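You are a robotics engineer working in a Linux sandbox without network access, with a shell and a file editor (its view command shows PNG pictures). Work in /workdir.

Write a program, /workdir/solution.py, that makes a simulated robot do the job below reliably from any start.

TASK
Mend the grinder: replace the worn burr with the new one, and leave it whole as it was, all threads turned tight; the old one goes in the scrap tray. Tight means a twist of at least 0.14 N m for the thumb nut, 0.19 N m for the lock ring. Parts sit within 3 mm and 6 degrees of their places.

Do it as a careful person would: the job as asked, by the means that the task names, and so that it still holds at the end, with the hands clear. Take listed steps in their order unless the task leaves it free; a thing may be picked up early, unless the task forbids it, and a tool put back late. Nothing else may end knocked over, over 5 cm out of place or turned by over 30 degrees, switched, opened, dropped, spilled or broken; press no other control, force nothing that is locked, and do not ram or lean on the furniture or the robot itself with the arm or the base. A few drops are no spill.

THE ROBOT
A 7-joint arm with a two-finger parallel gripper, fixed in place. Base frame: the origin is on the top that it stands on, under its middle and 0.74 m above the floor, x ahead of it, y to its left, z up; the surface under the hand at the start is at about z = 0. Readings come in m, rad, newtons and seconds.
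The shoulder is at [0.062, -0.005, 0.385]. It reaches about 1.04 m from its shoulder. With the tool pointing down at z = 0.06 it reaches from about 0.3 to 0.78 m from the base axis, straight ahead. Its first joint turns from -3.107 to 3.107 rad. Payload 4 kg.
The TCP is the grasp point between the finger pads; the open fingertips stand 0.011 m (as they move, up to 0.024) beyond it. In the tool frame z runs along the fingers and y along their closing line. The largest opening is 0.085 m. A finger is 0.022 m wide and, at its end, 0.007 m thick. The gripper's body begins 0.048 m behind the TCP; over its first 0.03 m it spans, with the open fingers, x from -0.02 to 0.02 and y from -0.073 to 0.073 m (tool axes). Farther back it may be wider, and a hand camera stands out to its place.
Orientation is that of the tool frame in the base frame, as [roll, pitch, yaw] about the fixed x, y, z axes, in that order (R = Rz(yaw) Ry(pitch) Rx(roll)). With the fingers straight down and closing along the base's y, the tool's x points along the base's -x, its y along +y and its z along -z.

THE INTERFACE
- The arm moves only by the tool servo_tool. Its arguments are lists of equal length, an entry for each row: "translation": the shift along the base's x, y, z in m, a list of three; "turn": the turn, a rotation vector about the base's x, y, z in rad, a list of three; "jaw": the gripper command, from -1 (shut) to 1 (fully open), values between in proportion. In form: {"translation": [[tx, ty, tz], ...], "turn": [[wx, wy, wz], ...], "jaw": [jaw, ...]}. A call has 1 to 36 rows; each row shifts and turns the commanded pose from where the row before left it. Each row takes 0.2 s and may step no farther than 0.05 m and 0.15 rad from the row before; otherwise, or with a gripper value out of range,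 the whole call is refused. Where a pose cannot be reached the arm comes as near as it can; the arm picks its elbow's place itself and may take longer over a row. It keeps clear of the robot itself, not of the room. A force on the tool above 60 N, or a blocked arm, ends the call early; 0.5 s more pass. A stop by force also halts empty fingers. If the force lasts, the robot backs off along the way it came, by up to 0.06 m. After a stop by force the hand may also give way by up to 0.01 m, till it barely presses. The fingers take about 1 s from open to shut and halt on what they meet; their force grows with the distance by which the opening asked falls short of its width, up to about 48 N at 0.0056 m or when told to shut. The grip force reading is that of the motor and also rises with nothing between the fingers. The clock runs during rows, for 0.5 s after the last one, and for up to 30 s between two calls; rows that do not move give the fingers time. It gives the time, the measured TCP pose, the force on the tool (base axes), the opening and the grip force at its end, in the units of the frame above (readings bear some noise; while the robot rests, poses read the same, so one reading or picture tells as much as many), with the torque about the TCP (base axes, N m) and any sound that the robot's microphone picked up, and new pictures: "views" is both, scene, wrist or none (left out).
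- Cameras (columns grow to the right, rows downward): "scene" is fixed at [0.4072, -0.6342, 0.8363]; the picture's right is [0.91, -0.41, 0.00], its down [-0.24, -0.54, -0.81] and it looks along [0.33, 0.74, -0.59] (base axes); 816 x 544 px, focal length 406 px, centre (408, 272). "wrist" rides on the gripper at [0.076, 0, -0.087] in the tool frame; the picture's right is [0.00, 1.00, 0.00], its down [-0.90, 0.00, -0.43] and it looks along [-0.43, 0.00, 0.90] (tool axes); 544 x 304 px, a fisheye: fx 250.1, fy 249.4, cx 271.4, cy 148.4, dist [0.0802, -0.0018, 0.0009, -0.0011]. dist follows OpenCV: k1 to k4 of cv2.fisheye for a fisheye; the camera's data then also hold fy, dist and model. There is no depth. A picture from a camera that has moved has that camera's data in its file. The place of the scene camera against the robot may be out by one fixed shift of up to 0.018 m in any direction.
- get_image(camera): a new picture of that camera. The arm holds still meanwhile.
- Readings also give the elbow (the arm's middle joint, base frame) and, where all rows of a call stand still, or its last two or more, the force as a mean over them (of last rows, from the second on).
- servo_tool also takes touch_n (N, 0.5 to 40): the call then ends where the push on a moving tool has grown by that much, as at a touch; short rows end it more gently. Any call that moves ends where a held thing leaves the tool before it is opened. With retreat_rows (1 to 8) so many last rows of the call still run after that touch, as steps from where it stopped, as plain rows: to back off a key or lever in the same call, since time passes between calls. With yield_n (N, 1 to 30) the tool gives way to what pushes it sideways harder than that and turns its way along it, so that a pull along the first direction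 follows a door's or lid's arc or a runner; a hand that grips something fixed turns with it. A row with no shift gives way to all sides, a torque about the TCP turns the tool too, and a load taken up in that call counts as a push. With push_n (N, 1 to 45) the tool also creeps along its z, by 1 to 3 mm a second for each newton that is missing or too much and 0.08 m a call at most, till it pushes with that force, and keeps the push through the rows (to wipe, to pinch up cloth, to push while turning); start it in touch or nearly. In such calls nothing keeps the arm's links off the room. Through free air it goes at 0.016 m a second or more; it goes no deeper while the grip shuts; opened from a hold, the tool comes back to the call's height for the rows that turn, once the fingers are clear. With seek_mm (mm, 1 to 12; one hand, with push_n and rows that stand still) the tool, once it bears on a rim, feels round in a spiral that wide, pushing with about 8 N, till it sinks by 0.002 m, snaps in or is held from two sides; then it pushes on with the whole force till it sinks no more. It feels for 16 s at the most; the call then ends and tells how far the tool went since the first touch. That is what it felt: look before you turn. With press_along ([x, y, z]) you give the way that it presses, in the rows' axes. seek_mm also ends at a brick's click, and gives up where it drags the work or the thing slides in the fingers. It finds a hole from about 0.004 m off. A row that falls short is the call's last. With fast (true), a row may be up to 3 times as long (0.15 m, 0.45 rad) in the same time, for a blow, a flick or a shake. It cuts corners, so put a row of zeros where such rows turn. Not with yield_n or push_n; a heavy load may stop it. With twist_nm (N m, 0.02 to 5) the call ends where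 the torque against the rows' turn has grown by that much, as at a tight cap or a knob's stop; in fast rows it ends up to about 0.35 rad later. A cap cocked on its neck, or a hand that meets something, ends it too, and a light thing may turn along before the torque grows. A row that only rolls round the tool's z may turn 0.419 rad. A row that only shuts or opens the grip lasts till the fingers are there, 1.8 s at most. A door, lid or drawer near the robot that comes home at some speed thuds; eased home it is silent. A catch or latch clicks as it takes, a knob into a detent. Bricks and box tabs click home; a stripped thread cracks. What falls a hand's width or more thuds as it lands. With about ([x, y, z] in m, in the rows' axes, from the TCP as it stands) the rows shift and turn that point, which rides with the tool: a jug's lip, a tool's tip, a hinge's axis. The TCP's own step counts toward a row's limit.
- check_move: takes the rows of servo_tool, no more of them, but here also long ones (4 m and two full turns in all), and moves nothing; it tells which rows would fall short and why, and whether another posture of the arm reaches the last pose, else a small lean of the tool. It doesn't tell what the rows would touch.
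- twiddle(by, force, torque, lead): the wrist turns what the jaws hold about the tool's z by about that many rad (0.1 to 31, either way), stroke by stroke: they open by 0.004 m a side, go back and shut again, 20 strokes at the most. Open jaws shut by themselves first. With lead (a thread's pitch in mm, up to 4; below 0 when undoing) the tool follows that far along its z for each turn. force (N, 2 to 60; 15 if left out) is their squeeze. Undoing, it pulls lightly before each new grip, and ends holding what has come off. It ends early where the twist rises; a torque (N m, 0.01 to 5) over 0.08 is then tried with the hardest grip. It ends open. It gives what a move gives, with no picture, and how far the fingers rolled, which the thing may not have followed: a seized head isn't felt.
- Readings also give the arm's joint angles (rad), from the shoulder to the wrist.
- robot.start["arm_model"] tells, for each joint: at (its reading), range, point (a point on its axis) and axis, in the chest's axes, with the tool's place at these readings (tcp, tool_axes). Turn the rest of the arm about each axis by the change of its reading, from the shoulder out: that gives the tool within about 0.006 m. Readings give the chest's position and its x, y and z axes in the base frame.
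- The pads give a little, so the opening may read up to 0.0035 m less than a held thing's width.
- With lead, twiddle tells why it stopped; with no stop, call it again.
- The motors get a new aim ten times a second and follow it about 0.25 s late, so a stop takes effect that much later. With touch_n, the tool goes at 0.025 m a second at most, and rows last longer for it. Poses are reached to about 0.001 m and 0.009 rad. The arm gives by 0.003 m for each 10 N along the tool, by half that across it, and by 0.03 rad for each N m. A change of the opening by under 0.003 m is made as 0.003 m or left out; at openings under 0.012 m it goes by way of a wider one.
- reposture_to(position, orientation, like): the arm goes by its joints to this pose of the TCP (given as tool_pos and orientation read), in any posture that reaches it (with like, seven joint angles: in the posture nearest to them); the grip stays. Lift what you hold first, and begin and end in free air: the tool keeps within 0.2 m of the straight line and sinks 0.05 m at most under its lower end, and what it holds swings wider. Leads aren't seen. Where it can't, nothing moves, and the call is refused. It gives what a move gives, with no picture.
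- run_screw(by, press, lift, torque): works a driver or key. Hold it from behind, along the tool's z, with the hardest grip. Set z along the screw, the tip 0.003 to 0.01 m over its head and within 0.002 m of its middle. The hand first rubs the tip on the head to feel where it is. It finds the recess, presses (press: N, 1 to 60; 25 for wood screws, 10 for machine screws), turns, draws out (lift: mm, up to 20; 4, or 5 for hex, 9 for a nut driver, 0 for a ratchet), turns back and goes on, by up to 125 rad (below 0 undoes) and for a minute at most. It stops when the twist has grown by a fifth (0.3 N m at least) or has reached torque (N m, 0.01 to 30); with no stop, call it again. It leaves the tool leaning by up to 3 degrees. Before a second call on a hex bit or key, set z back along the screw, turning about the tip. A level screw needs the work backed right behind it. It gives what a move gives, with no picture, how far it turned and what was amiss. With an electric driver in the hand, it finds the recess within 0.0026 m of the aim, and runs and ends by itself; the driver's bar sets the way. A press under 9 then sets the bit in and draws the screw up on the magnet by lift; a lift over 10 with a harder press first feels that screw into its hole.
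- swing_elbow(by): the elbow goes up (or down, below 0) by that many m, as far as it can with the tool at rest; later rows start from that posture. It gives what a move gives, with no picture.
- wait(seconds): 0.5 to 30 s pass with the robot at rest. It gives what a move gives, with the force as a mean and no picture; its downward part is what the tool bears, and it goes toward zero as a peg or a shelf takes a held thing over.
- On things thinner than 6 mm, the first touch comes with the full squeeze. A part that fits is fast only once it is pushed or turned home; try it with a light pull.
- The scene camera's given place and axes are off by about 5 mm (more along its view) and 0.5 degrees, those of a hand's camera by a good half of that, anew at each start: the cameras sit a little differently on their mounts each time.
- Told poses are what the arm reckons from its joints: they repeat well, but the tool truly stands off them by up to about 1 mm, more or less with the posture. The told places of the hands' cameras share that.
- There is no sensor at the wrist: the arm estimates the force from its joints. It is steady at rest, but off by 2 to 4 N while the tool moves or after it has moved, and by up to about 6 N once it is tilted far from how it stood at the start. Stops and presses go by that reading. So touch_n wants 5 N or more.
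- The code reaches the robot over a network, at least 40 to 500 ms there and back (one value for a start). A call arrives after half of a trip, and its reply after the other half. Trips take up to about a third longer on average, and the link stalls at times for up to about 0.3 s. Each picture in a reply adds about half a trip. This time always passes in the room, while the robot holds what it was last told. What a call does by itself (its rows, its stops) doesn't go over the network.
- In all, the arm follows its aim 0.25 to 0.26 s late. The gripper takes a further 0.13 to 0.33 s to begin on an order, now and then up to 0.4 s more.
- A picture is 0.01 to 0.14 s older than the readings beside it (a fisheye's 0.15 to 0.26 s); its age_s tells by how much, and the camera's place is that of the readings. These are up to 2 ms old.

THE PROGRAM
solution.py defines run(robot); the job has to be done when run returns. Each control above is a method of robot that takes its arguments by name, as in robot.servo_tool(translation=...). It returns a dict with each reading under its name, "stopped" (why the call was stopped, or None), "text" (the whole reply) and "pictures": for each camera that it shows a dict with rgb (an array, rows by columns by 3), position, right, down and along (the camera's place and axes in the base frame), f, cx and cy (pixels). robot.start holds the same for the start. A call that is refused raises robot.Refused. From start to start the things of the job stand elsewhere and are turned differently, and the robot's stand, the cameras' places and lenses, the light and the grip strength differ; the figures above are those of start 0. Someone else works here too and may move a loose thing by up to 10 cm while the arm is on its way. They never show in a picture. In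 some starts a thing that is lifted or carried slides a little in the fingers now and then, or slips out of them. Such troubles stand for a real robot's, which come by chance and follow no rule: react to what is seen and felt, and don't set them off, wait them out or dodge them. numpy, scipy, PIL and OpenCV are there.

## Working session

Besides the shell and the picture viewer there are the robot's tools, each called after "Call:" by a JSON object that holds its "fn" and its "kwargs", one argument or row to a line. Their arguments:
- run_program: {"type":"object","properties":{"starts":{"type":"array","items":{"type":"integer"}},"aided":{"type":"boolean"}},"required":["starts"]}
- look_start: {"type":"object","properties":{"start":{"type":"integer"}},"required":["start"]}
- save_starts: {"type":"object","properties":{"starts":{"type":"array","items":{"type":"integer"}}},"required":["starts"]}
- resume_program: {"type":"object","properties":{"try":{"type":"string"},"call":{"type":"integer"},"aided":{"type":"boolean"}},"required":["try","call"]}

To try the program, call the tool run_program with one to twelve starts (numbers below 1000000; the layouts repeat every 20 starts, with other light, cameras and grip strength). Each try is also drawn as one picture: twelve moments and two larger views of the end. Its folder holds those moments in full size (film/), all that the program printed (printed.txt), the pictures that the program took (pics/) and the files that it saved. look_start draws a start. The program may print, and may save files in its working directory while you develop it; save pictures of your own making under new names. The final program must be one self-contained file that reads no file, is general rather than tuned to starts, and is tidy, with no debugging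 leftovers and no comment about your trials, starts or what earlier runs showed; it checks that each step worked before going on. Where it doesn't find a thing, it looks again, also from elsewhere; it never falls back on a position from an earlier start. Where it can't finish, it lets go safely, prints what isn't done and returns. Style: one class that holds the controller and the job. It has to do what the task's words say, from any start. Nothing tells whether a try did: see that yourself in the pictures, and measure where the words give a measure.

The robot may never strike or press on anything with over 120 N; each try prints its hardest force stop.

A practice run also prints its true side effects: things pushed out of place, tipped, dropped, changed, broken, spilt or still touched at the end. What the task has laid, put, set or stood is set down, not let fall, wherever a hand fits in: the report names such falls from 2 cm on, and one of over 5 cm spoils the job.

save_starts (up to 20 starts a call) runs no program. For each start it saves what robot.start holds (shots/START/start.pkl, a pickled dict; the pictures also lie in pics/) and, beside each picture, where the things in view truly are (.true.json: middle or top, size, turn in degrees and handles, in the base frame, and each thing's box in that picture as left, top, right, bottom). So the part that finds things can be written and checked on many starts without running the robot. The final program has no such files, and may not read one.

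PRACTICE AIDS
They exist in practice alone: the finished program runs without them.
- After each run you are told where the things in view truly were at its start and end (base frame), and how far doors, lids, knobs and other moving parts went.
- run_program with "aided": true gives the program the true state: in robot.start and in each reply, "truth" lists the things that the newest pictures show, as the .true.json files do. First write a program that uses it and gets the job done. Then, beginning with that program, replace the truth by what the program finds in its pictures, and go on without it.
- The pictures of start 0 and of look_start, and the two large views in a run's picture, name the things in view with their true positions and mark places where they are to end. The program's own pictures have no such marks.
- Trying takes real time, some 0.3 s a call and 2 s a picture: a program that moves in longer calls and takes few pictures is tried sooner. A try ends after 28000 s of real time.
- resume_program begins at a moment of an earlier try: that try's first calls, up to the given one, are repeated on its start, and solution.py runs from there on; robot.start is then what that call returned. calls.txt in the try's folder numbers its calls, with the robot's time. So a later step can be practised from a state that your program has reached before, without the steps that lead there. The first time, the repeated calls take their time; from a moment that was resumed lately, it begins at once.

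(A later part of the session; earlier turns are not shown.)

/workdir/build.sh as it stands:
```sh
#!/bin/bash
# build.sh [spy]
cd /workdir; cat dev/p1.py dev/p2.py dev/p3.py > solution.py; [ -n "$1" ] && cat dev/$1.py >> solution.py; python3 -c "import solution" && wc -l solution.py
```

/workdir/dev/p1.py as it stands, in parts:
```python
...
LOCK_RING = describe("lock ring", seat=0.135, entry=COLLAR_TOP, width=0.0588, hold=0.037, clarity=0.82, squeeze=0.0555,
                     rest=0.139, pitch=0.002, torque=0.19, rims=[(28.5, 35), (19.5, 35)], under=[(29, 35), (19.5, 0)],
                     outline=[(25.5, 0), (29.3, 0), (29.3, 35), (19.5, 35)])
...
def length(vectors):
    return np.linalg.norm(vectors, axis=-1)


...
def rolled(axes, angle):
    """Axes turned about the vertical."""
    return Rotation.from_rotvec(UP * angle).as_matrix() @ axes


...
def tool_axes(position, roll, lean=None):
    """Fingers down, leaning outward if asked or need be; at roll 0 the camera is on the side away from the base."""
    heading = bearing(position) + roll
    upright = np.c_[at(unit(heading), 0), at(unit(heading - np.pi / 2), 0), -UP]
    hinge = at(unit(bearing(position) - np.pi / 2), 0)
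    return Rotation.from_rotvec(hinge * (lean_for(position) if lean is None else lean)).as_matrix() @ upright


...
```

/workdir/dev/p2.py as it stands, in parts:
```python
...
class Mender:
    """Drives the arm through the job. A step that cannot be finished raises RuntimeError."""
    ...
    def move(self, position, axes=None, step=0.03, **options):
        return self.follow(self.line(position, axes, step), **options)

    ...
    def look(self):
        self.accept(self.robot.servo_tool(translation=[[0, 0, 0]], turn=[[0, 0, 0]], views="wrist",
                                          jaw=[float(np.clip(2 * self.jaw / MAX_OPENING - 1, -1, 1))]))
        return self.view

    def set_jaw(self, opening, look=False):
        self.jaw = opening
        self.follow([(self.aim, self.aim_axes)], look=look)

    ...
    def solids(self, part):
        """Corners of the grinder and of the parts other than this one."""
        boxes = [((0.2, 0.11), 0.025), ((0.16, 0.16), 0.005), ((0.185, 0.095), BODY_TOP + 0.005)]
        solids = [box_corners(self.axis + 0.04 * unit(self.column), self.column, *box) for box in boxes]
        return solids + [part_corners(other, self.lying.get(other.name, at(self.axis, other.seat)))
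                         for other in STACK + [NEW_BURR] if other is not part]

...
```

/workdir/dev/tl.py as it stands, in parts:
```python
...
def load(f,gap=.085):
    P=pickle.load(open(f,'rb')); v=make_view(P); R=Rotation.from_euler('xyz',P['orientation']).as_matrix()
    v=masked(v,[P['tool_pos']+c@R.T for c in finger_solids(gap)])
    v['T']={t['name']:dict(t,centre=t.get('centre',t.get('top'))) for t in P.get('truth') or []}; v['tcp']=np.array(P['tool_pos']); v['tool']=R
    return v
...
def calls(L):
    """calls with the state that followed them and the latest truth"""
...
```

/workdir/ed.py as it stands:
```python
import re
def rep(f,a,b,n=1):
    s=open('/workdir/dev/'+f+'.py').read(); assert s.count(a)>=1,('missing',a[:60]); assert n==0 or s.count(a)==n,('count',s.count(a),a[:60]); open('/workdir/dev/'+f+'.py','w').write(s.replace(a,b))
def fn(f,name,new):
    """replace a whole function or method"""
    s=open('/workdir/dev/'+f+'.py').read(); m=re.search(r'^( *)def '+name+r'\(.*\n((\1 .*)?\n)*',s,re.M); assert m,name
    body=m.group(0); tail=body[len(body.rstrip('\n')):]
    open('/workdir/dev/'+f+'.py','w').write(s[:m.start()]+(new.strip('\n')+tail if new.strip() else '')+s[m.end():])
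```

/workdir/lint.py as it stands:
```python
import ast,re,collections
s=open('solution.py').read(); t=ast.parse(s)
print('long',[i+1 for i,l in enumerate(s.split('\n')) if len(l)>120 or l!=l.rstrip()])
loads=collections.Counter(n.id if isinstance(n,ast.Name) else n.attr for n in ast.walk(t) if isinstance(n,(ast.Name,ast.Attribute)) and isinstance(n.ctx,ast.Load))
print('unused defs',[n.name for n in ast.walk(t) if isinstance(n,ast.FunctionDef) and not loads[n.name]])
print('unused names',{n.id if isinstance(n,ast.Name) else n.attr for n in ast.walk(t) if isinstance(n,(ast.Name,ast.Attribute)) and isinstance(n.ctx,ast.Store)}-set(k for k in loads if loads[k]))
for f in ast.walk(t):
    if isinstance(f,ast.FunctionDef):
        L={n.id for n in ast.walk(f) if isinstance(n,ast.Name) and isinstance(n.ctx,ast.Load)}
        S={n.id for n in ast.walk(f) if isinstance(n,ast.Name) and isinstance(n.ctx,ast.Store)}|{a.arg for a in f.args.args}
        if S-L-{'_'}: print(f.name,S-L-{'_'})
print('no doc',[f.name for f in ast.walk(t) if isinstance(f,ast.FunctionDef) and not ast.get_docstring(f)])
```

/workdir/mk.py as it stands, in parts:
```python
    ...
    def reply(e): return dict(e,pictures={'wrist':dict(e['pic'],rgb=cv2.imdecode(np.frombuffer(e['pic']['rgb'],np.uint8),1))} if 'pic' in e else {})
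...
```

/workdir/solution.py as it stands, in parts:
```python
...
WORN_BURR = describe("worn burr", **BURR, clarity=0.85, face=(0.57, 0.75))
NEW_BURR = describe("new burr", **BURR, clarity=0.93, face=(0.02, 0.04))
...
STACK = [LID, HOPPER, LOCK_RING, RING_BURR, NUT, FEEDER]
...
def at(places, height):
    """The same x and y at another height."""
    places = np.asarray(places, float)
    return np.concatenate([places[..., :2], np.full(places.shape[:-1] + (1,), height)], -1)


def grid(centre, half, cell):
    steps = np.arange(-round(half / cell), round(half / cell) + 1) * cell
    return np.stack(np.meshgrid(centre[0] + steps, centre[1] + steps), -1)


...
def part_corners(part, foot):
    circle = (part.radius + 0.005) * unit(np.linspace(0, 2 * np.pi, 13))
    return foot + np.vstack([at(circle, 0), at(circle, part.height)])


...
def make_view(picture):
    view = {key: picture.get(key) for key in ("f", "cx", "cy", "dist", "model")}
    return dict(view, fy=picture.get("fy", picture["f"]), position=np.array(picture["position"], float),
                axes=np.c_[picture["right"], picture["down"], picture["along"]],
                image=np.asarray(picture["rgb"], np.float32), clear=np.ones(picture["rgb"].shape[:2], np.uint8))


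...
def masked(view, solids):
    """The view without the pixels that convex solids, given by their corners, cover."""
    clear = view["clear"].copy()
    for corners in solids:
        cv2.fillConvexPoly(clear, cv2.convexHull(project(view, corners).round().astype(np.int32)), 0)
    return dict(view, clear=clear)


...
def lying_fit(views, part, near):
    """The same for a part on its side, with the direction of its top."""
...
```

View /tmp/m.png

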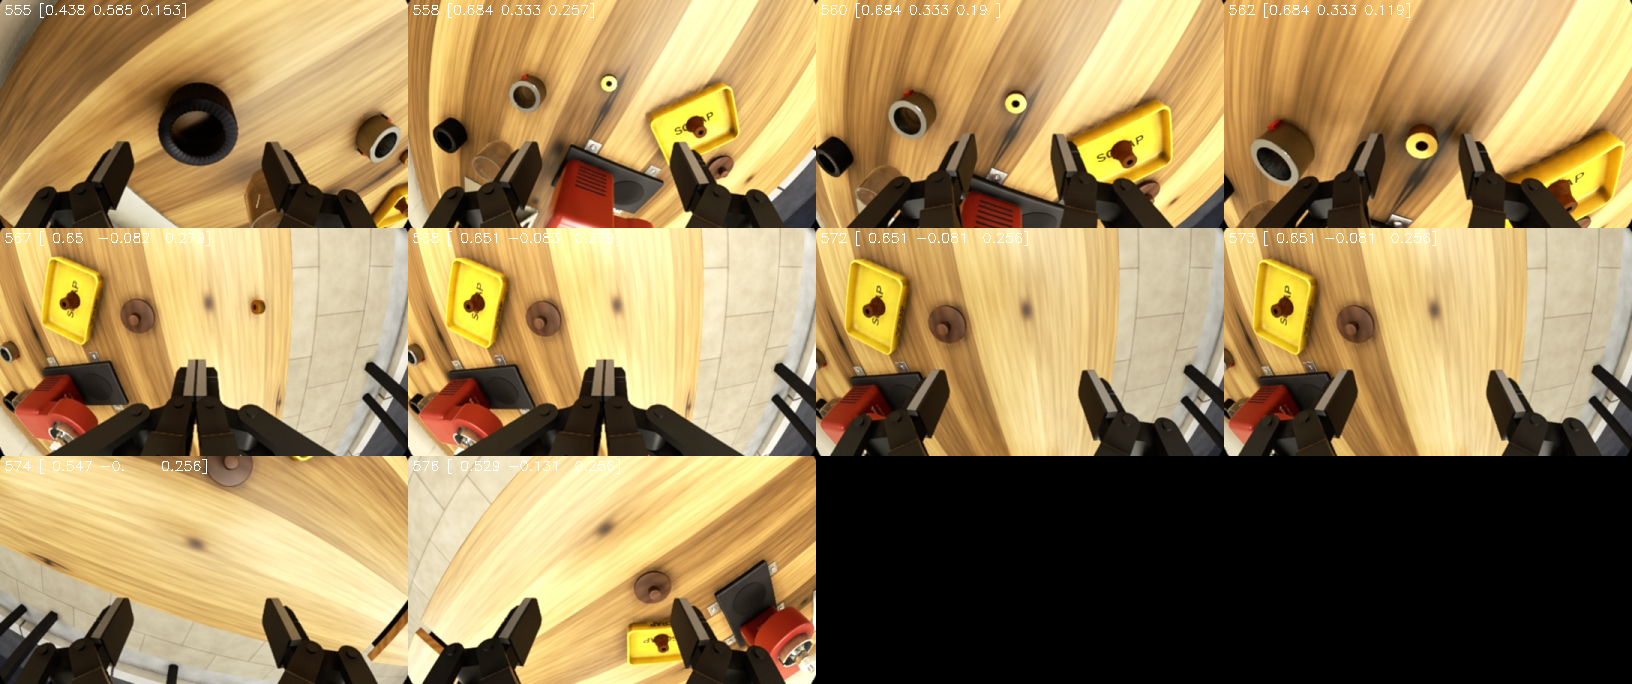

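```bash
cd /workdir && python3 - <<'E'
from ed import *
a='for other in STACK + [NEW_BURR] if other is not part]'
rep('p2' if a in open('dev/p2.py').read() else 'p3',a,'for other in STACK + [NEW_BURR, WORN_BURR] if other is not part]')
E
./build.sh && python3 lint.py | head -3 && diff keep/v035.py solution.py; cp solution.py keep/v036.py; for i in 1 2 3; do cp dev/p$i.py keep/p${i}_036.py; done
python3 - <<'E'
# offline check on 401's pictures: does the mask stop the worn burr from passing for a lying nut?
import json,cv2,numpy as np,solution as S
def v(n):
    j=json.load(open(f'runs/035_start401/pics/{n}_wrist.json')); j['rgb']=cv2.imread(f'runs/035_start401/pics/{n}_wrist.png')[...,::-1]; return S.make_view(j)
for ns in ([646,647,649],[639,640,642],[661,662,664]):
    V=[v(n) for n in ns]; foot=np.array([.621,.147,.004])
    M=[S.masked(x,[S.part_corners(S.WORN_BURR,foot)]) for x in V]
    print([round(max(S.lying_fit(W,p,S.at(t,.004)).score for t in S.grid(foot,.01,.01).reshape(-1,2)),2) for p in (S.NUT,S.NEW_BURR) for W in (V,M)])
E
```

```text
1322 solution.py
long []
unused defs ['run', '__init__']
unused names {'_'}
745c745
<                          for other in STACK + [NEW_BURR] if other is not part]
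---
>                          for other in STACK + [NEW_BURR, WORN_BURR] if other is not part]
[np.float64(1.01), np.float64(0.88), np.float64(0.91), np.float64(0.88)]
[np.float64(0.91), 0.0, np.float64(0.89), np.float64(0.85)]
[np.float64(0.91), np.float64(0.67), np.float64(1.11), 0.0]
```

Call:
{"fn": "run_program", "kwargs": {
  "starts": [411,412,413,414,415,416,417,418,419,420,421,422]
}}

```text
start 411: the program ran to its end; ended at 1290 s after 602 calls; force stops 0; side effects: none; picture: runs/036_start411/film.png
truly, at the start (base frame, m): new burr middle [0.262, 0.193, 0.013], turned -31.0 degrees; lock ring middle [0.39, 0.27, 0.153], turned 0.0 degrees; bean hopper middle [0.39, 0.27, 0.192], turned 0.0 degrees; hopper lid middle [0.39, 0.27, 0.23], turned 0.0 degrees; scrap tray top [0.547, 0.271, 0.004], turned -8.0 degrees; scrap tray middle [0.547, 0.271, 0.013], turned -8.0 degrees
truly, at the end (base frame, m): lock ring middle [0.39, 0.27, 0.153], turned 105.0 degrees; bean hopper middle [0.39, 0.27, 0.192], turned -1.0 degrees; hopper lid middle [0.39, 0.271, 0.23], turned 0.0 degrees; worn burr middle [0.547, 0.275, 0.017], turned 42.0 degrees; scrap tray top [0.547, 0.271, 0.004], turned -8.0 degrees; scrap tray middle [0.547, 0.271, 0.013], turned -8.0 degrees; leaflet middle [0.12, 0.523, 0.133], turned -17.0 degrees
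The grinder is whole with its new burr, and the worn one is in the scrap tray.

start 412: the program ran to its end; ended at 1321 s after 719 calls; force stops 0; side effects: none; picture: runs/036_start412/film.png
truly, at the start (base frame, m): new burr middle [0.366, 0.088, 0.013], turned -98.0 degrees; lock ring middle [0.49, 0.12, 0.153], turned 0.0 degrees; bean hopper middle [0.49, 0.12, 0.192], turned 0.0 degrees; hopper lid middle [0.49, 0.12, 0.23], turned 0.0 degrees; scrap tray top [0.712, 0.282, 0.004], turned -6.0 degrees
truly, at the end (base frame, m): lock ring middle [0.49, 0.12, 0.153], turned 105.0 degrees; bean hopper middle [0.489, 0.12, 0.192], turned 1.0 degrees; hopper lid middle [0.49, 0.12, 0.23], turned 0.0 degrees; worn burr middle [0.71, 0.284, 0.017], turned 21.0 degrees; scrap tray top [0.712, 0.282, 0.004], turned -6.0 degrees; scrap tray middle [0.712, 0.282, 0.013], turned -6.0 degrees
The grinder is whole with its new burr, and the worn one is in the scrap tray.

start 413: the program ran to its end; ended at 1249 s after 615 calls; force stops 0; side effects: none; picture: runs/036_start413/film.png
truly, at the start (base frame, m): new burr middle [0.26, 0.122, 0.013], turned 80.0 degrees; lock ring middle [0.39, 0.17, 0.153], turned 0.0 degrees; bean hopper middle [0.39, 0.17, 0.192], turned 0.0 degrees; hopper lid middle [0.39, 0.17, 0.23], turned 0.0 degrees; scrap tray top [0.564, 0.23, 0.004], turned 26.0 degrees
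truly, at the end (base frame, m): lock ring middle [0.39, 0.17, 0.153], turned 65.0 degrees; bean hopper middle [0.39, 0.17, 0.192], turned 0.0 degrees; hopper lid middle [0.39, 0.17, 0.23], turned 0.0 degrees; worn burr middle [0.562, 0.23, 0.017], turned 24.0 degrees; scrap tray top [0.564, 0.23, 0.004], turned 26.0 degrees; scrap tray middle [0.564, 0.23, 0.013], turned 26.0 degrees
The grinder is whole with its new burr, and the worn one is in the scrap tray.

start 414: the program ran to its end; ended at 1070 s after 587 calls; force stops 0; side effects: none; picture: runs/036_start414/film.png
truly, at the start (base frame, m): new burr middle [0.678, 0.33, 0.013], turned -87.0 degrees; lock ring middle [0.445, 0.134, 0.153], turned -135.0 degrees; bean hopper middle [0.445, 0.134, 0.192], turned -135.0 degrees; hopper lid middle [0.445, 0.134, 0.23], turned -135.0 degrees; scrap tray top [0.365, -0.182, 0.004], turned -149.0 degrees
truly, at the end (base frame, m): lock ring middle [0.445, 0.134, 0.153], turned -44.0 degrees; bean hopper middle [0.445, 0.134, 0.192], turned -135.0 degrees; hopper lid middle [0.445, 0.134, 0.23], turned -135.0 degrees; worn burr middle [0.366, -0.181, 0.017], turned 150.0 degrees; scrap tray top [0.365, -0.182, 0.004], turned -149.0 degrees
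The grinder is whole with its new burr, and the worn one is in the scrap tray.

start 415: the program ran to its end; ended at 1178 s after 629 calls; force stops 0; side effects: none; picture: runs/036_start415/film.png
truly, at the start (base frame, m): new burr middle [0.346, 0.237, 0.013], turned -104.0 degrees; lock ring middle [0.49, 0.27, 0.153], turned 0.0 degrees; bean hopper middle [0.49, 0.27, 0.192], turned 0.0 degrees; hopper lid middle [0.49, 0.27, 0.23], turned 0.0 degrees; scrap tray top [0.675, 0.425, 0.004], turned 34.0 degrees; leaflet middle [0.135, 0.468, 0.133], turned -1.0 degrees
truly, at the end (base frame, m): lock ring middle [0.49, 0.27, 0.153], turned 103.0 degrees; bean hopper middle [0.49, 0.27, 0.192], turned -1.0 degrees; hopper lid middle [0.49, 0.27, 0.23], turned 0.0 degrees; worn burr middle [0.672, 0.425, 0.017], turned 35.0 degrees; scrap tray top [0.675, 0.425, 0.004], turned 34.0 degrees; scrap tray middle [0.675, 0.425, 0.013], turned 34.0 degrees
The grinder is whole with its new burr, and the worn one is in the scrap tray.

start 416: the program ran to its end; ended at 1318 s after 654 calls; force stops 0; side effects: none; picture: runs/036_start416/film.png
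truly, at the start (base frame, m): new burr middle [0.32, 0.13, 0.013], turned -76.0 degrees; lock ring middle [0.49, 0.27, 0.153], turned 0.0 degrees; bean hopper middle [0.49, 0.27, 0.192], turned 0.0 degrees; hopper lid middle [0.49, 0.27, 0.23], turned 0.0 degrees; scrap tray top [0.75, 0.321, 0.004], turned 31.0 degrees; leaflet middle [0.168, 0.536, 0.133], turned 1.0 degrees
truly, at the end (base frame, m): lock ring middle [0.49, 0.27, 0.153], turned 104.0 degrees; bean hopper middle [0.49, 0.27, 0.192], turned 0.0 degrees; hopper lid middle [0.49, 0.27, 0.23], turned -1.0 degrees; worn burr middle [0.748, 0.321, 0.017], turned 63.0 degrees; scrap tray top [0.75, 0.321, 0.004], turned 31.0 degrees; scrap tray middle [0.75, 0.321, 0.013], turned 31.0 degrees
The grinder is whole with its new burr, and the worn one is in the scrap tray.

start 417: the program ran to its end; ended at 1127 s after 633 calls; force stops 0; side effects: none; picture: runs/036_start417/film.png
truly, at the start (base frame, m): new burr middle [0.066, -0.268, 0.013], turned -172.0 degrees; lock ring middle [0.12, -0.44, 0.153], turned -90.0 degrees; bean hopper middle [0.12, -0.44, 0.192], turned -90.0 degrees; hopper lid middle [0.12, -0.44, 0.23], turned -90.0 degrees; scrap tray top [0.263, -0.732, 0.004], turned -71.0 degrees
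truly, at the end (base frame, m): lock ring middle [0.12, -0.44, 0.153], turned 14.0 degrees; bean hopper middle [0.12, -0.44, 0.192], turned -88.0 degrees; hopper lid middle [0.12, -0.441, 0.23], turned -90.0 degrees; worn burr middle [0.263, -0.73, 0.017], turned -76.0 degrees; scrap tray top [0.263, -0.732, 0.004], turned -71.0 degrees
The grinder is whole with its new burr, and the worn one is in the scrap tray.

start 418: the program ran to its end; ended at 1079 s after 608 calls; force stops 0; side effects: none; picture: runs/036_start418/film.png
truly, at the start (base frame, m): new burr middle [0.368, 0.148, 0.013], turned -22.0 degrees; lock ring middle [0.49, 0.22, 0.153], turned 0.0 degrees; bean hopper middle [0.49, 0.22, 0.192], turned 0.0 degrees; hopper lid middle [0.49, 0.22, 0.23], turned 0.0 degrees; scrap tray top [0.639, 0.133, 0.004], turned 27.0 degrees
truly, at the end (base frame, m): lock ring middle [0.49, 0.22, 0.153], turned 106.0 degrees; bean hopper middle [0.49, 0.22, 0.192], turned 0.0 degrees; hopper lid middle [0.49, 0.22, 0.23], turned 0.0 degrees; worn burr middle [0.638, 0.132, 0.017], turned 12.0 degrees; scrap tray top [0.639, 0.133, 0.004], turned 27.0 degrees; scrap tray middle [0.639, 0.133, 0.013], turned 27.0 degrees
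The grinder is whole with its new burr, and the worn one is in the scrap tray.

start 419: the program ran to its end; ended at 1305 s after 589 calls; force stops 0; side effects: none; picture: runs/036_start419/film.png
truly, at the start (base frame, m): new burr middle [0.495, -0.652, 0.013], turned 112.0 degrees; lock ring middle [0.205, -0.587, 0.153], turned 135.0 degrees; bean hopper middle [0.205, -0.587, 0.192], turned 135.0 degrees; hopper lid middle [0.205, -0.587, 0.23], turned 135.0 degrees; scrap tray top [-0.005, -0.525, 0.004], turned 158.0 degrees
truly, at the end (base frame, m): lock ring middle [0.205, -0.587, 0.153], turned -158.0 degrees; bean hopper middle [0.205, -0.587, 0.192], turned 135.0 degrees; hopper lid middle [0.205, -0.587, 0.23], turned 135.0 degrees; worn burr middle [-0.003, -0.527, 0.017], turned 83.0 degrees; scrap tray top [-0.005, -0.525, 0.004], turned 158.0 degrees; scrap tray middle [-0.005, -0.525, 0.013], turned 158.0 degrees
The grinder is whole with its new burr, and the worn one is in the scrap tray.

start 420: the program ran to its end; ended at 1203 s after 615 calls; force stops 0; side effects: none; picture: runs/036_start420/film.png
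truly, at the start (base frame, m): new burr middle [0.38, -0.059, 0.013], turned 11.0 degrees; lock ring middle [0.39, 0.12, 0.153], turned 0.0 degrees; bean hopper middle [0.39, 0.12, 0.192], turned 0.0 degrees; hopper lid middle [0.39, 0.12, 0.23], turned 0.0 degrees; scrap tray top [0.679, 0.204, 0.004], turned -6.0 degrees
truly, at the end (base frame, m): lock ring middle [0.39, 0.12, 0.153], turned 112.0 degrees; bean hopper middle [0.39, 0.121, 0.192], turned 0.0 degrees; hopper lid middle [0.39, 0.12, 0.23], turned -1.0 degrees; worn burr middle [0.678, 0.205, 0.017], turned 16.0 degrees; scrap tray top [0.679, 0.204, 0.004], turned -6.0 degrees; scrap tray middle [0.679, 0.204, 0.013], turned -6.0 degrees
The grinder is whole with its new burr, and the worn one is in the scrap tray.

start 421: the program ran to its end; ended at 1442 s after 707 calls; force stops 0; side effects: none; picture: runs/036_start421/film.png
truly, at the start (base frame, m): new burr middle [0.256, 0.14, 0.013], turned 137.0 degrees; lock ring middle [0.44, 0.17, 0.153], turned 0.0 degrees; bean hopper middle [0.44, 0.17, 0.192], turned 0.0 degrees; hopper lid middle [0.44, 0.17, 0.23], turned 0.0 degrees; scrap tray top [0.622, 0.147, 0.004], turned -35.0 degrees; leaflet middle [0.06, 0.398, 0.133], turned 0.0 degrees
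truly, at the end (base frame, m): lock ring middle [0.44, 0.17, 0.153], turned 110.0 degrees; bean hopper middle [0.44, 0.17, 0.192], turned 0.0 degrees; hopper lid middle [0.44, 0.17, 0.23], turned 0.0 degrees; worn burr middle [0.62, 0.15, 0.017], turned 15.0 degrees; scrap tray top [0.622, 0.147, 0.004], turned -35.0 degrees; scrap tray middle [0.622, 0.147, 0.013], turned -35.0 degrees
The new burr got away from the fingers.
The grinder is whole with its new burr, and the worn one is in the scrap tray.

start 422: the program ran to its end; ended at 1401 s after 731 calls; force stops 0; side effects: none; picture: runs/036_start422/film.png
truly, at the start (base frame, m): new burr middle [0.46, 0.164, 0.013], turned -57.0 degrees; lock ring middle [0.44, 0.27, 0.153], turned 0.0 degrees; bean hopper middle [0.44, 0.27, 0.192], turned 0.0 degrees; hopper lid middle [0.44, 0.27, 0.23], turned 0.0 degrees; scrap tray top [0.604, 0.43, 0.004], turned 28.0 degrees
truly, at the end (base frame, m): lock ring middle [0.44, 0.27, 0.153], turned 18.0 degrees; bean hopper middle [0.44, 0.27, 0.192], turned 1.0 degrees; hopper lid middle [0.44, 0.271, 0.23], turned 0.0 degrees; worn burr middle [0.604, 0.429, 0.017], turned 39.0 degrees; scrap tray top [0.604, 0.43, 0.004], turned 28.0 degrees; scrap tray middle [0.604, 0.43, 0.013], turned 28.0 degrees
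The lock ring got away from the fingers.
The lock ring got away from the fingers.
The grinder is whole with its new burr, and the worn one is in the scrap tray.
```

```bash
cd /workdir; python3 - <<'E'
from dev.tl import *
C=calls(log('029_start242')); n=[e['n'] for e in C if 'tighten' in e['stack']][-1]; print(n,C[-1]['n'])
print([(e['stack'][-2],round(e['time_s']-p['time_s'],1)) for p,e in zip(C[n-5:n+12],C[n-4:n+13])])
print(C[n+2]['truth'])
for s in (422,413):
    t=[float(l.split()[1]) for l in open(f'runs/036_start{s}/calls.txt')]; N=len(t)
    print(s,' '.join('%d:%.1f'%(i+1,t[i]-t[i-1]) for i in range(N-75,N-40)))
E
```

```text
629 680
[('screw_down', 1.0), ('tighten', 1.3), ('tighten', 1.9), ('screw_down', 0.9), ('tighten', 1.4), ('release', 1.3), ('release', 1.5), ('travel', 1.9), ('perch', 2.8), ('perch', 2.3), ('pick', 1.1), ('pick', 4.6), ('pick', 1.2), ('pick', 2.5), ('close_on', 2.2), ('pick', 1.7), ('fit', 0.9)]
[{'name': 'new burr', 'centre': [0.44, 0.27, 0.147], 'size': [0.03, 0.03, 0.026], 'yaw': -6.0, 'tilt': 0, 'foot_top_z': [0.134, 0.16]}, {'name': 'bean feeder', 'centre': [0.44, 0.27, 0.164], 'size': [0.02, 0.02, 0.009], 'yaw': -3.0, 'tilt': 0, 'foot_top_z': [0.16, 0.169]}, {'name': 'thumb nut', 'centre': [0.44, 0.27, 0.175], 'size': [0.021, 0.021, 0.012], 'yaw': 52.0, 'tilt': 0, 'foot_top_z': [0.169, 0.181]}, {'name': 'ring burr', 'centre': [0.44, 0.27, 0.146], 'size': [0.052, 0.046, 0.028], 'yaw': 0.0, 'tilt': 0, 'foot_top_z': [0.132, 0.16]}, {'name': 'lock ring', 'centre': [0.44, 0.27, 0.153], 'size': [0.059, 0.059, 0.035], 'yaw': 111.0, 'tilt': 0, 'foot_top_z': [0.135, 0.17]}, {'name': 'bean hopper', 'centre': [0.568, 0.134, 0.03], 'size': [0.057, 0.057, 0.06], 'yaw': 18.0, 'tilt': 0, 'foot_top_z': [0.0, 0.06]}, {'name': 'hopper lid', 'centre':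 [0.624, 0.246, 0.014], 'size': [0.058, 0.058, 0.028], 'yaw': 27.0, 'tilt': 0, 'foot_top_z': [0.0, 0.028]}, {'name': 'worn burr', 'centre': [0.604, 0.43, 0.017], 'size': [0.03, 0.03, 0.026], 'yaw': 41.0, 'tilt': 0, 'foot_top_z': [0.004, 0.03]}, {'name': 'scrap tray', 'top': [0.604, 0.43, 0.004], 'size': [0.124, 0.094], 'yaw': 28.0}, {'name': 'scrap tray', 'centre': [0.604, 0.43, 0.013], 'size': [0.13, 0.1, 0.025], 'yaw': 28.0, 'tilt': 0, 'foot_top_z': [0.0, 0.025]}, {'name': 'leaflet', 'centre': [0.12, 0.496, 0.133], 'size': [0.42, 0.193, 0.265], 'yaw': -9.0, 'tilt': 0, 'foot_top_z': [0.0, 0.265]}]
422 657:2.2 658:2.2 659:0.9 660:4.5 661:0.9 662:2.4 663:2.8 664:0.8 665:2.3 666:2.1 667:1.0 668:2.3 669:0.9 670:5.0 671:1.0 672:2.4 673:2.5 674:1.5 675:0.8 676:2.4 677:3.4 678:2.3 679:1.4 680:3.8 681:1.4 682:1.5 683:2.7 684:0.8 685:2.2 686:1.0 687:4.4 688:0.9 689:2.5 690:2.5 691:1.5
413 541:1.0 542:1.4 543:1.5 544:1.0 545:1.4 546:1.3 547:1.0 548:1.5 549:1.0 550:0.9 551:3.1 552:1.4 553:2.0 554:1.8 555:1.4 556:1.3 557:1.0 558:1.4 559:1.3 560:1.0 561:1.1 562:1.4 563:0.9 564:1.5 565:1.4 566:1.6 567:1.9 568:3.2 569:2.3 570:1.1 571:4.6 572:1.1 573:2.5 574:2.7 575:1.7
```

View /workdir/runs/036_start422/film.png

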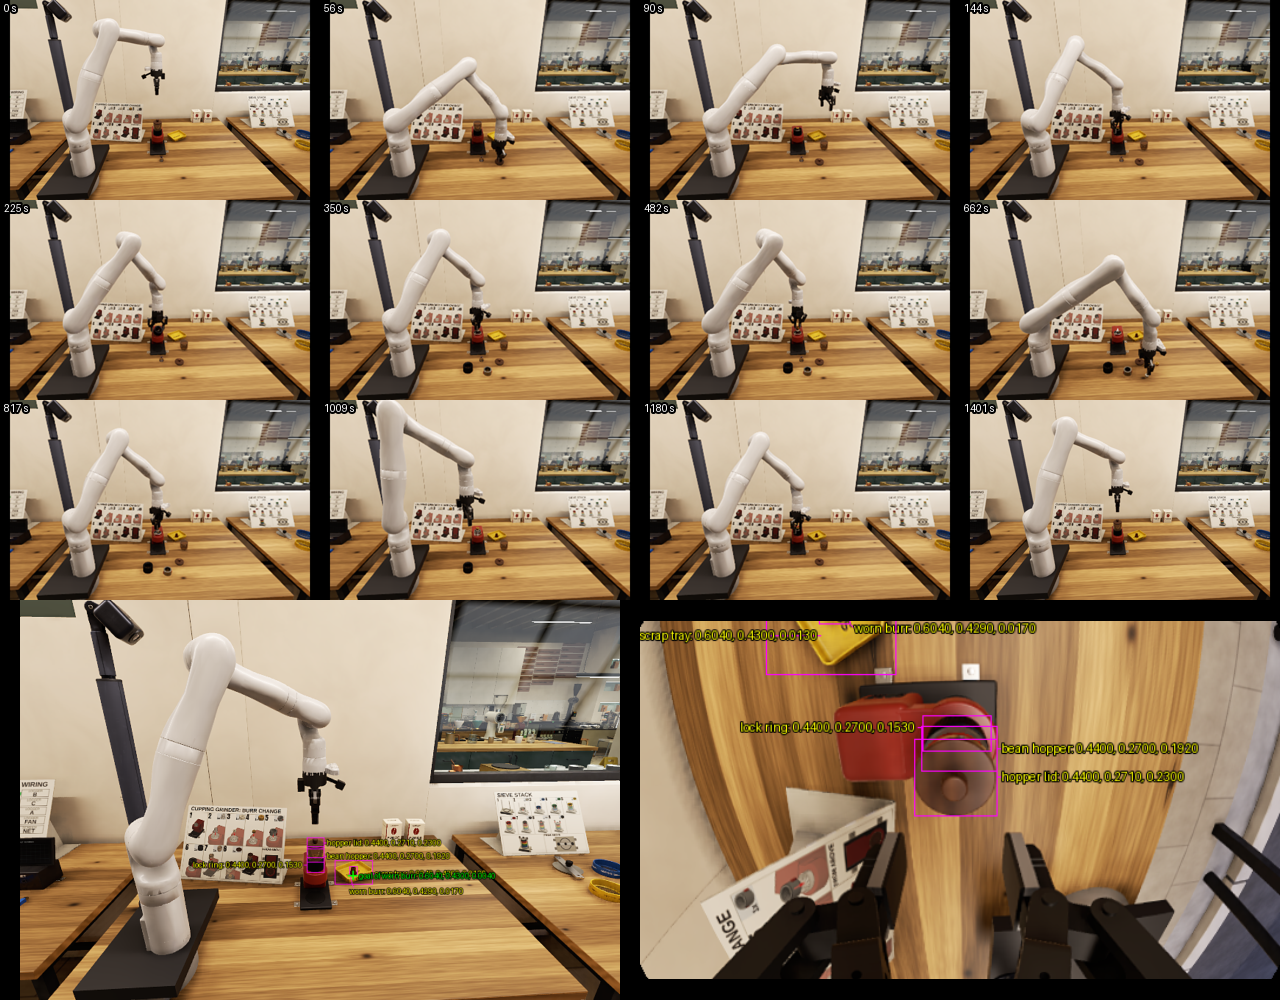

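```bash
cd /workdir && python3 - <<'E'
t=[float(l.split()[1]) for l in open('runs/036_start422/calls.txt')]
print(' '.join('%d:%.1f'%(i+1,t[i]-t[i-1]) for i in range(630,660)))
E
cat > dev/twist.py <<'E'


def run(robot):
    m = Mender(robot); m.look()
    def T(): return {t['name']: t for t in m.reply['truth']}
    print(m.position.round(3), m.gap)
    for n, t in T().items(): print(n, t.get('centre'), t.get('foot_top_z'), t.get('tilt'), t['yaw'])
    axis = np.array(T()['lock ring']['centre'][:2]); grip = at(axis, LOCK_RING.seat + LOCK_RING.hold)
    assert length(m.position[:2] - axis) < .005 and m.gap > .065
    m.move(m.aim, tool_axes(grip, .3)); m.move(grip, step=.004, touch_n=8)
    for turn in (.015, .03, .04, .05):
        m.set_jaw(LOCK_RING.squeeze); m.move(m.aim, rolled(m.aim_axes, -turn)); a = m.reply['moment'][2]
        m.set_jaw(.07, look=True); print('turn', turn, 'twist %.2f' % (a - m.reply['moment'][2]), 'ring yaw', T()['lock ring']['yaw'])
    raise RuntimeError('test only')
E
./build.sh twist
```

```text
631:3.1 632:1.2 633:1.6 634:1.2 635:1.4 636:1.5 637:0.8 638:1.2 639:1.5 640:0.8 641:1.2 642:1.5 643:0.9 644:1.3 645:1.4 646:0.8 647:1.5 648:1.2 649:0.9 650:1.2 651:1.4 652:0.8 653:1.3 654:1.2 655:1.4 656:1.8 657:2.2 658:2.2 659:0.9 660:4.5
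1336 solution.py
```

Call:
{"fn": "resume_program", "kwargs": {
  "try": "runs/036_start422",
  "call": 655,
  "aided": true
}}

```text
start 422: the program crashed; ended at 1272 s after 15 calls; force stops 0; side effects: none; picture: runs/037_start422/film.png
truly, at the start (base frame, m): new burr middle [0.46, 0.164, 0.013], turned -57.0 degrees; lock ring middle [0.44, 0.27, 0.153], turned 0.0 degrees; bean hopper middle [0.44, 0.27, 0.192], turned 0.0 degrees; hopper lid middle [0.44, 0.27, 0.23], turned 0.0 degrees; scrap tray top [0.604, 0.43, 0.004], turned 28.0 degrees
truly, at the end (base frame, m): new burr middle [0.44, 0.27, 0.147], turned -2.0 degrees; bean feeder middle [0.44, 0.27, 0.164], turned -2.0 degrees; thumb nut middle [0.44, 0.27, 0.175], turned 49.0 degrees; ring burr middle [0.44, 0.27, 0.146], turned 1.0 degrees; lock ring middle [0.44, 0.27, 0.153], turned 18.0 degrees; bean hopper middle [0.629, 0.27, 0.03], turned 26.0 degrees; hopper lid middle [0.572, 0.137, 0.014], turned 16.0 degrees; worn burr middle [0.604, 0.429, 0.017], turned 39.0 degrees; scrap tray top [0.604, 0.43, 0.004], turned 28.0 degrees; scrap tray middle [0.604, 0.43, 0.013], turned 28.0 degrees; leaflet middle [0.12, 0.496, 0.133], turned -9.0 degrees
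[0.44  0.271 0.202] 0.0848
new burr [0.44, 0.27, 0.147] [0.134, 0.16] 0 -2.0
bean feeder [0.44, 0.27, 0.164] [0.16, 0.169] 0 -2.0
thumb nut [0.44, 0.27, 0.175] [0.169, 0.181] 0 49.0
ring burr [0.44, 0.27, 0.146] [0.132, 0.16] 0 1.0
lock ring [0.44, 0.27, 0.153] [0.135, 0.17] 0 18.0
bean hopper [0.629, 0.27, 0.03] [0.0, 0.06] 0 26.0
hopper lid [0.572, 0.137, 0.014] [0.0, 0.028] 0 16.0
worn burr [0.604, 0.429, 0.017] [0.004, 0.03] 0 39.0
scrap tray [0.604, 0.43, 0.013] [0.0, 0.025] 0 28.0
leaflet [0.12, 0.496, 0.133] [0.0, 0.265] 0 -9.0
turn 0.015 twist 0.50 ring yaw 18.0
turn 0.03 twist 0.60 ring yaw 18.0
turn 0.04 twist 0.43 ring yaw 18.0
turn 0.05 twist 0.36 ring yaw 18.0
Traceback (most recent call last):
  File "solution.py", line 1336, in run
    raise RuntimeError('test only')
RuntimeError: test only
```

```bash
cd /workdir && cp keep/v036.py solution.py && cmp solution.py runs/036_start422/solution.py && echo restored
```

```text
restored
```

```bash
cd /workdir; cmp solution.py keep/v036.py && python3 -c "import solution" && grep -nE "open\(|pickle|truth|print\(" solution.py
```

```text
611:        print(f"The {self.held.name} got away from the fingers.")
1293:            print("The worn burr fell into the tray and could not be taken up to be set down.")
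1312:            print("The grinder is whole with its new burr, and the worn one is in the scrap tray.")
1314:            print(f"Stopped: {trouble}. Not done: {', '.join(name for name, _ in steps)}.")
1318:            print(f"The hand could not be cleared: {trouble}.")
```

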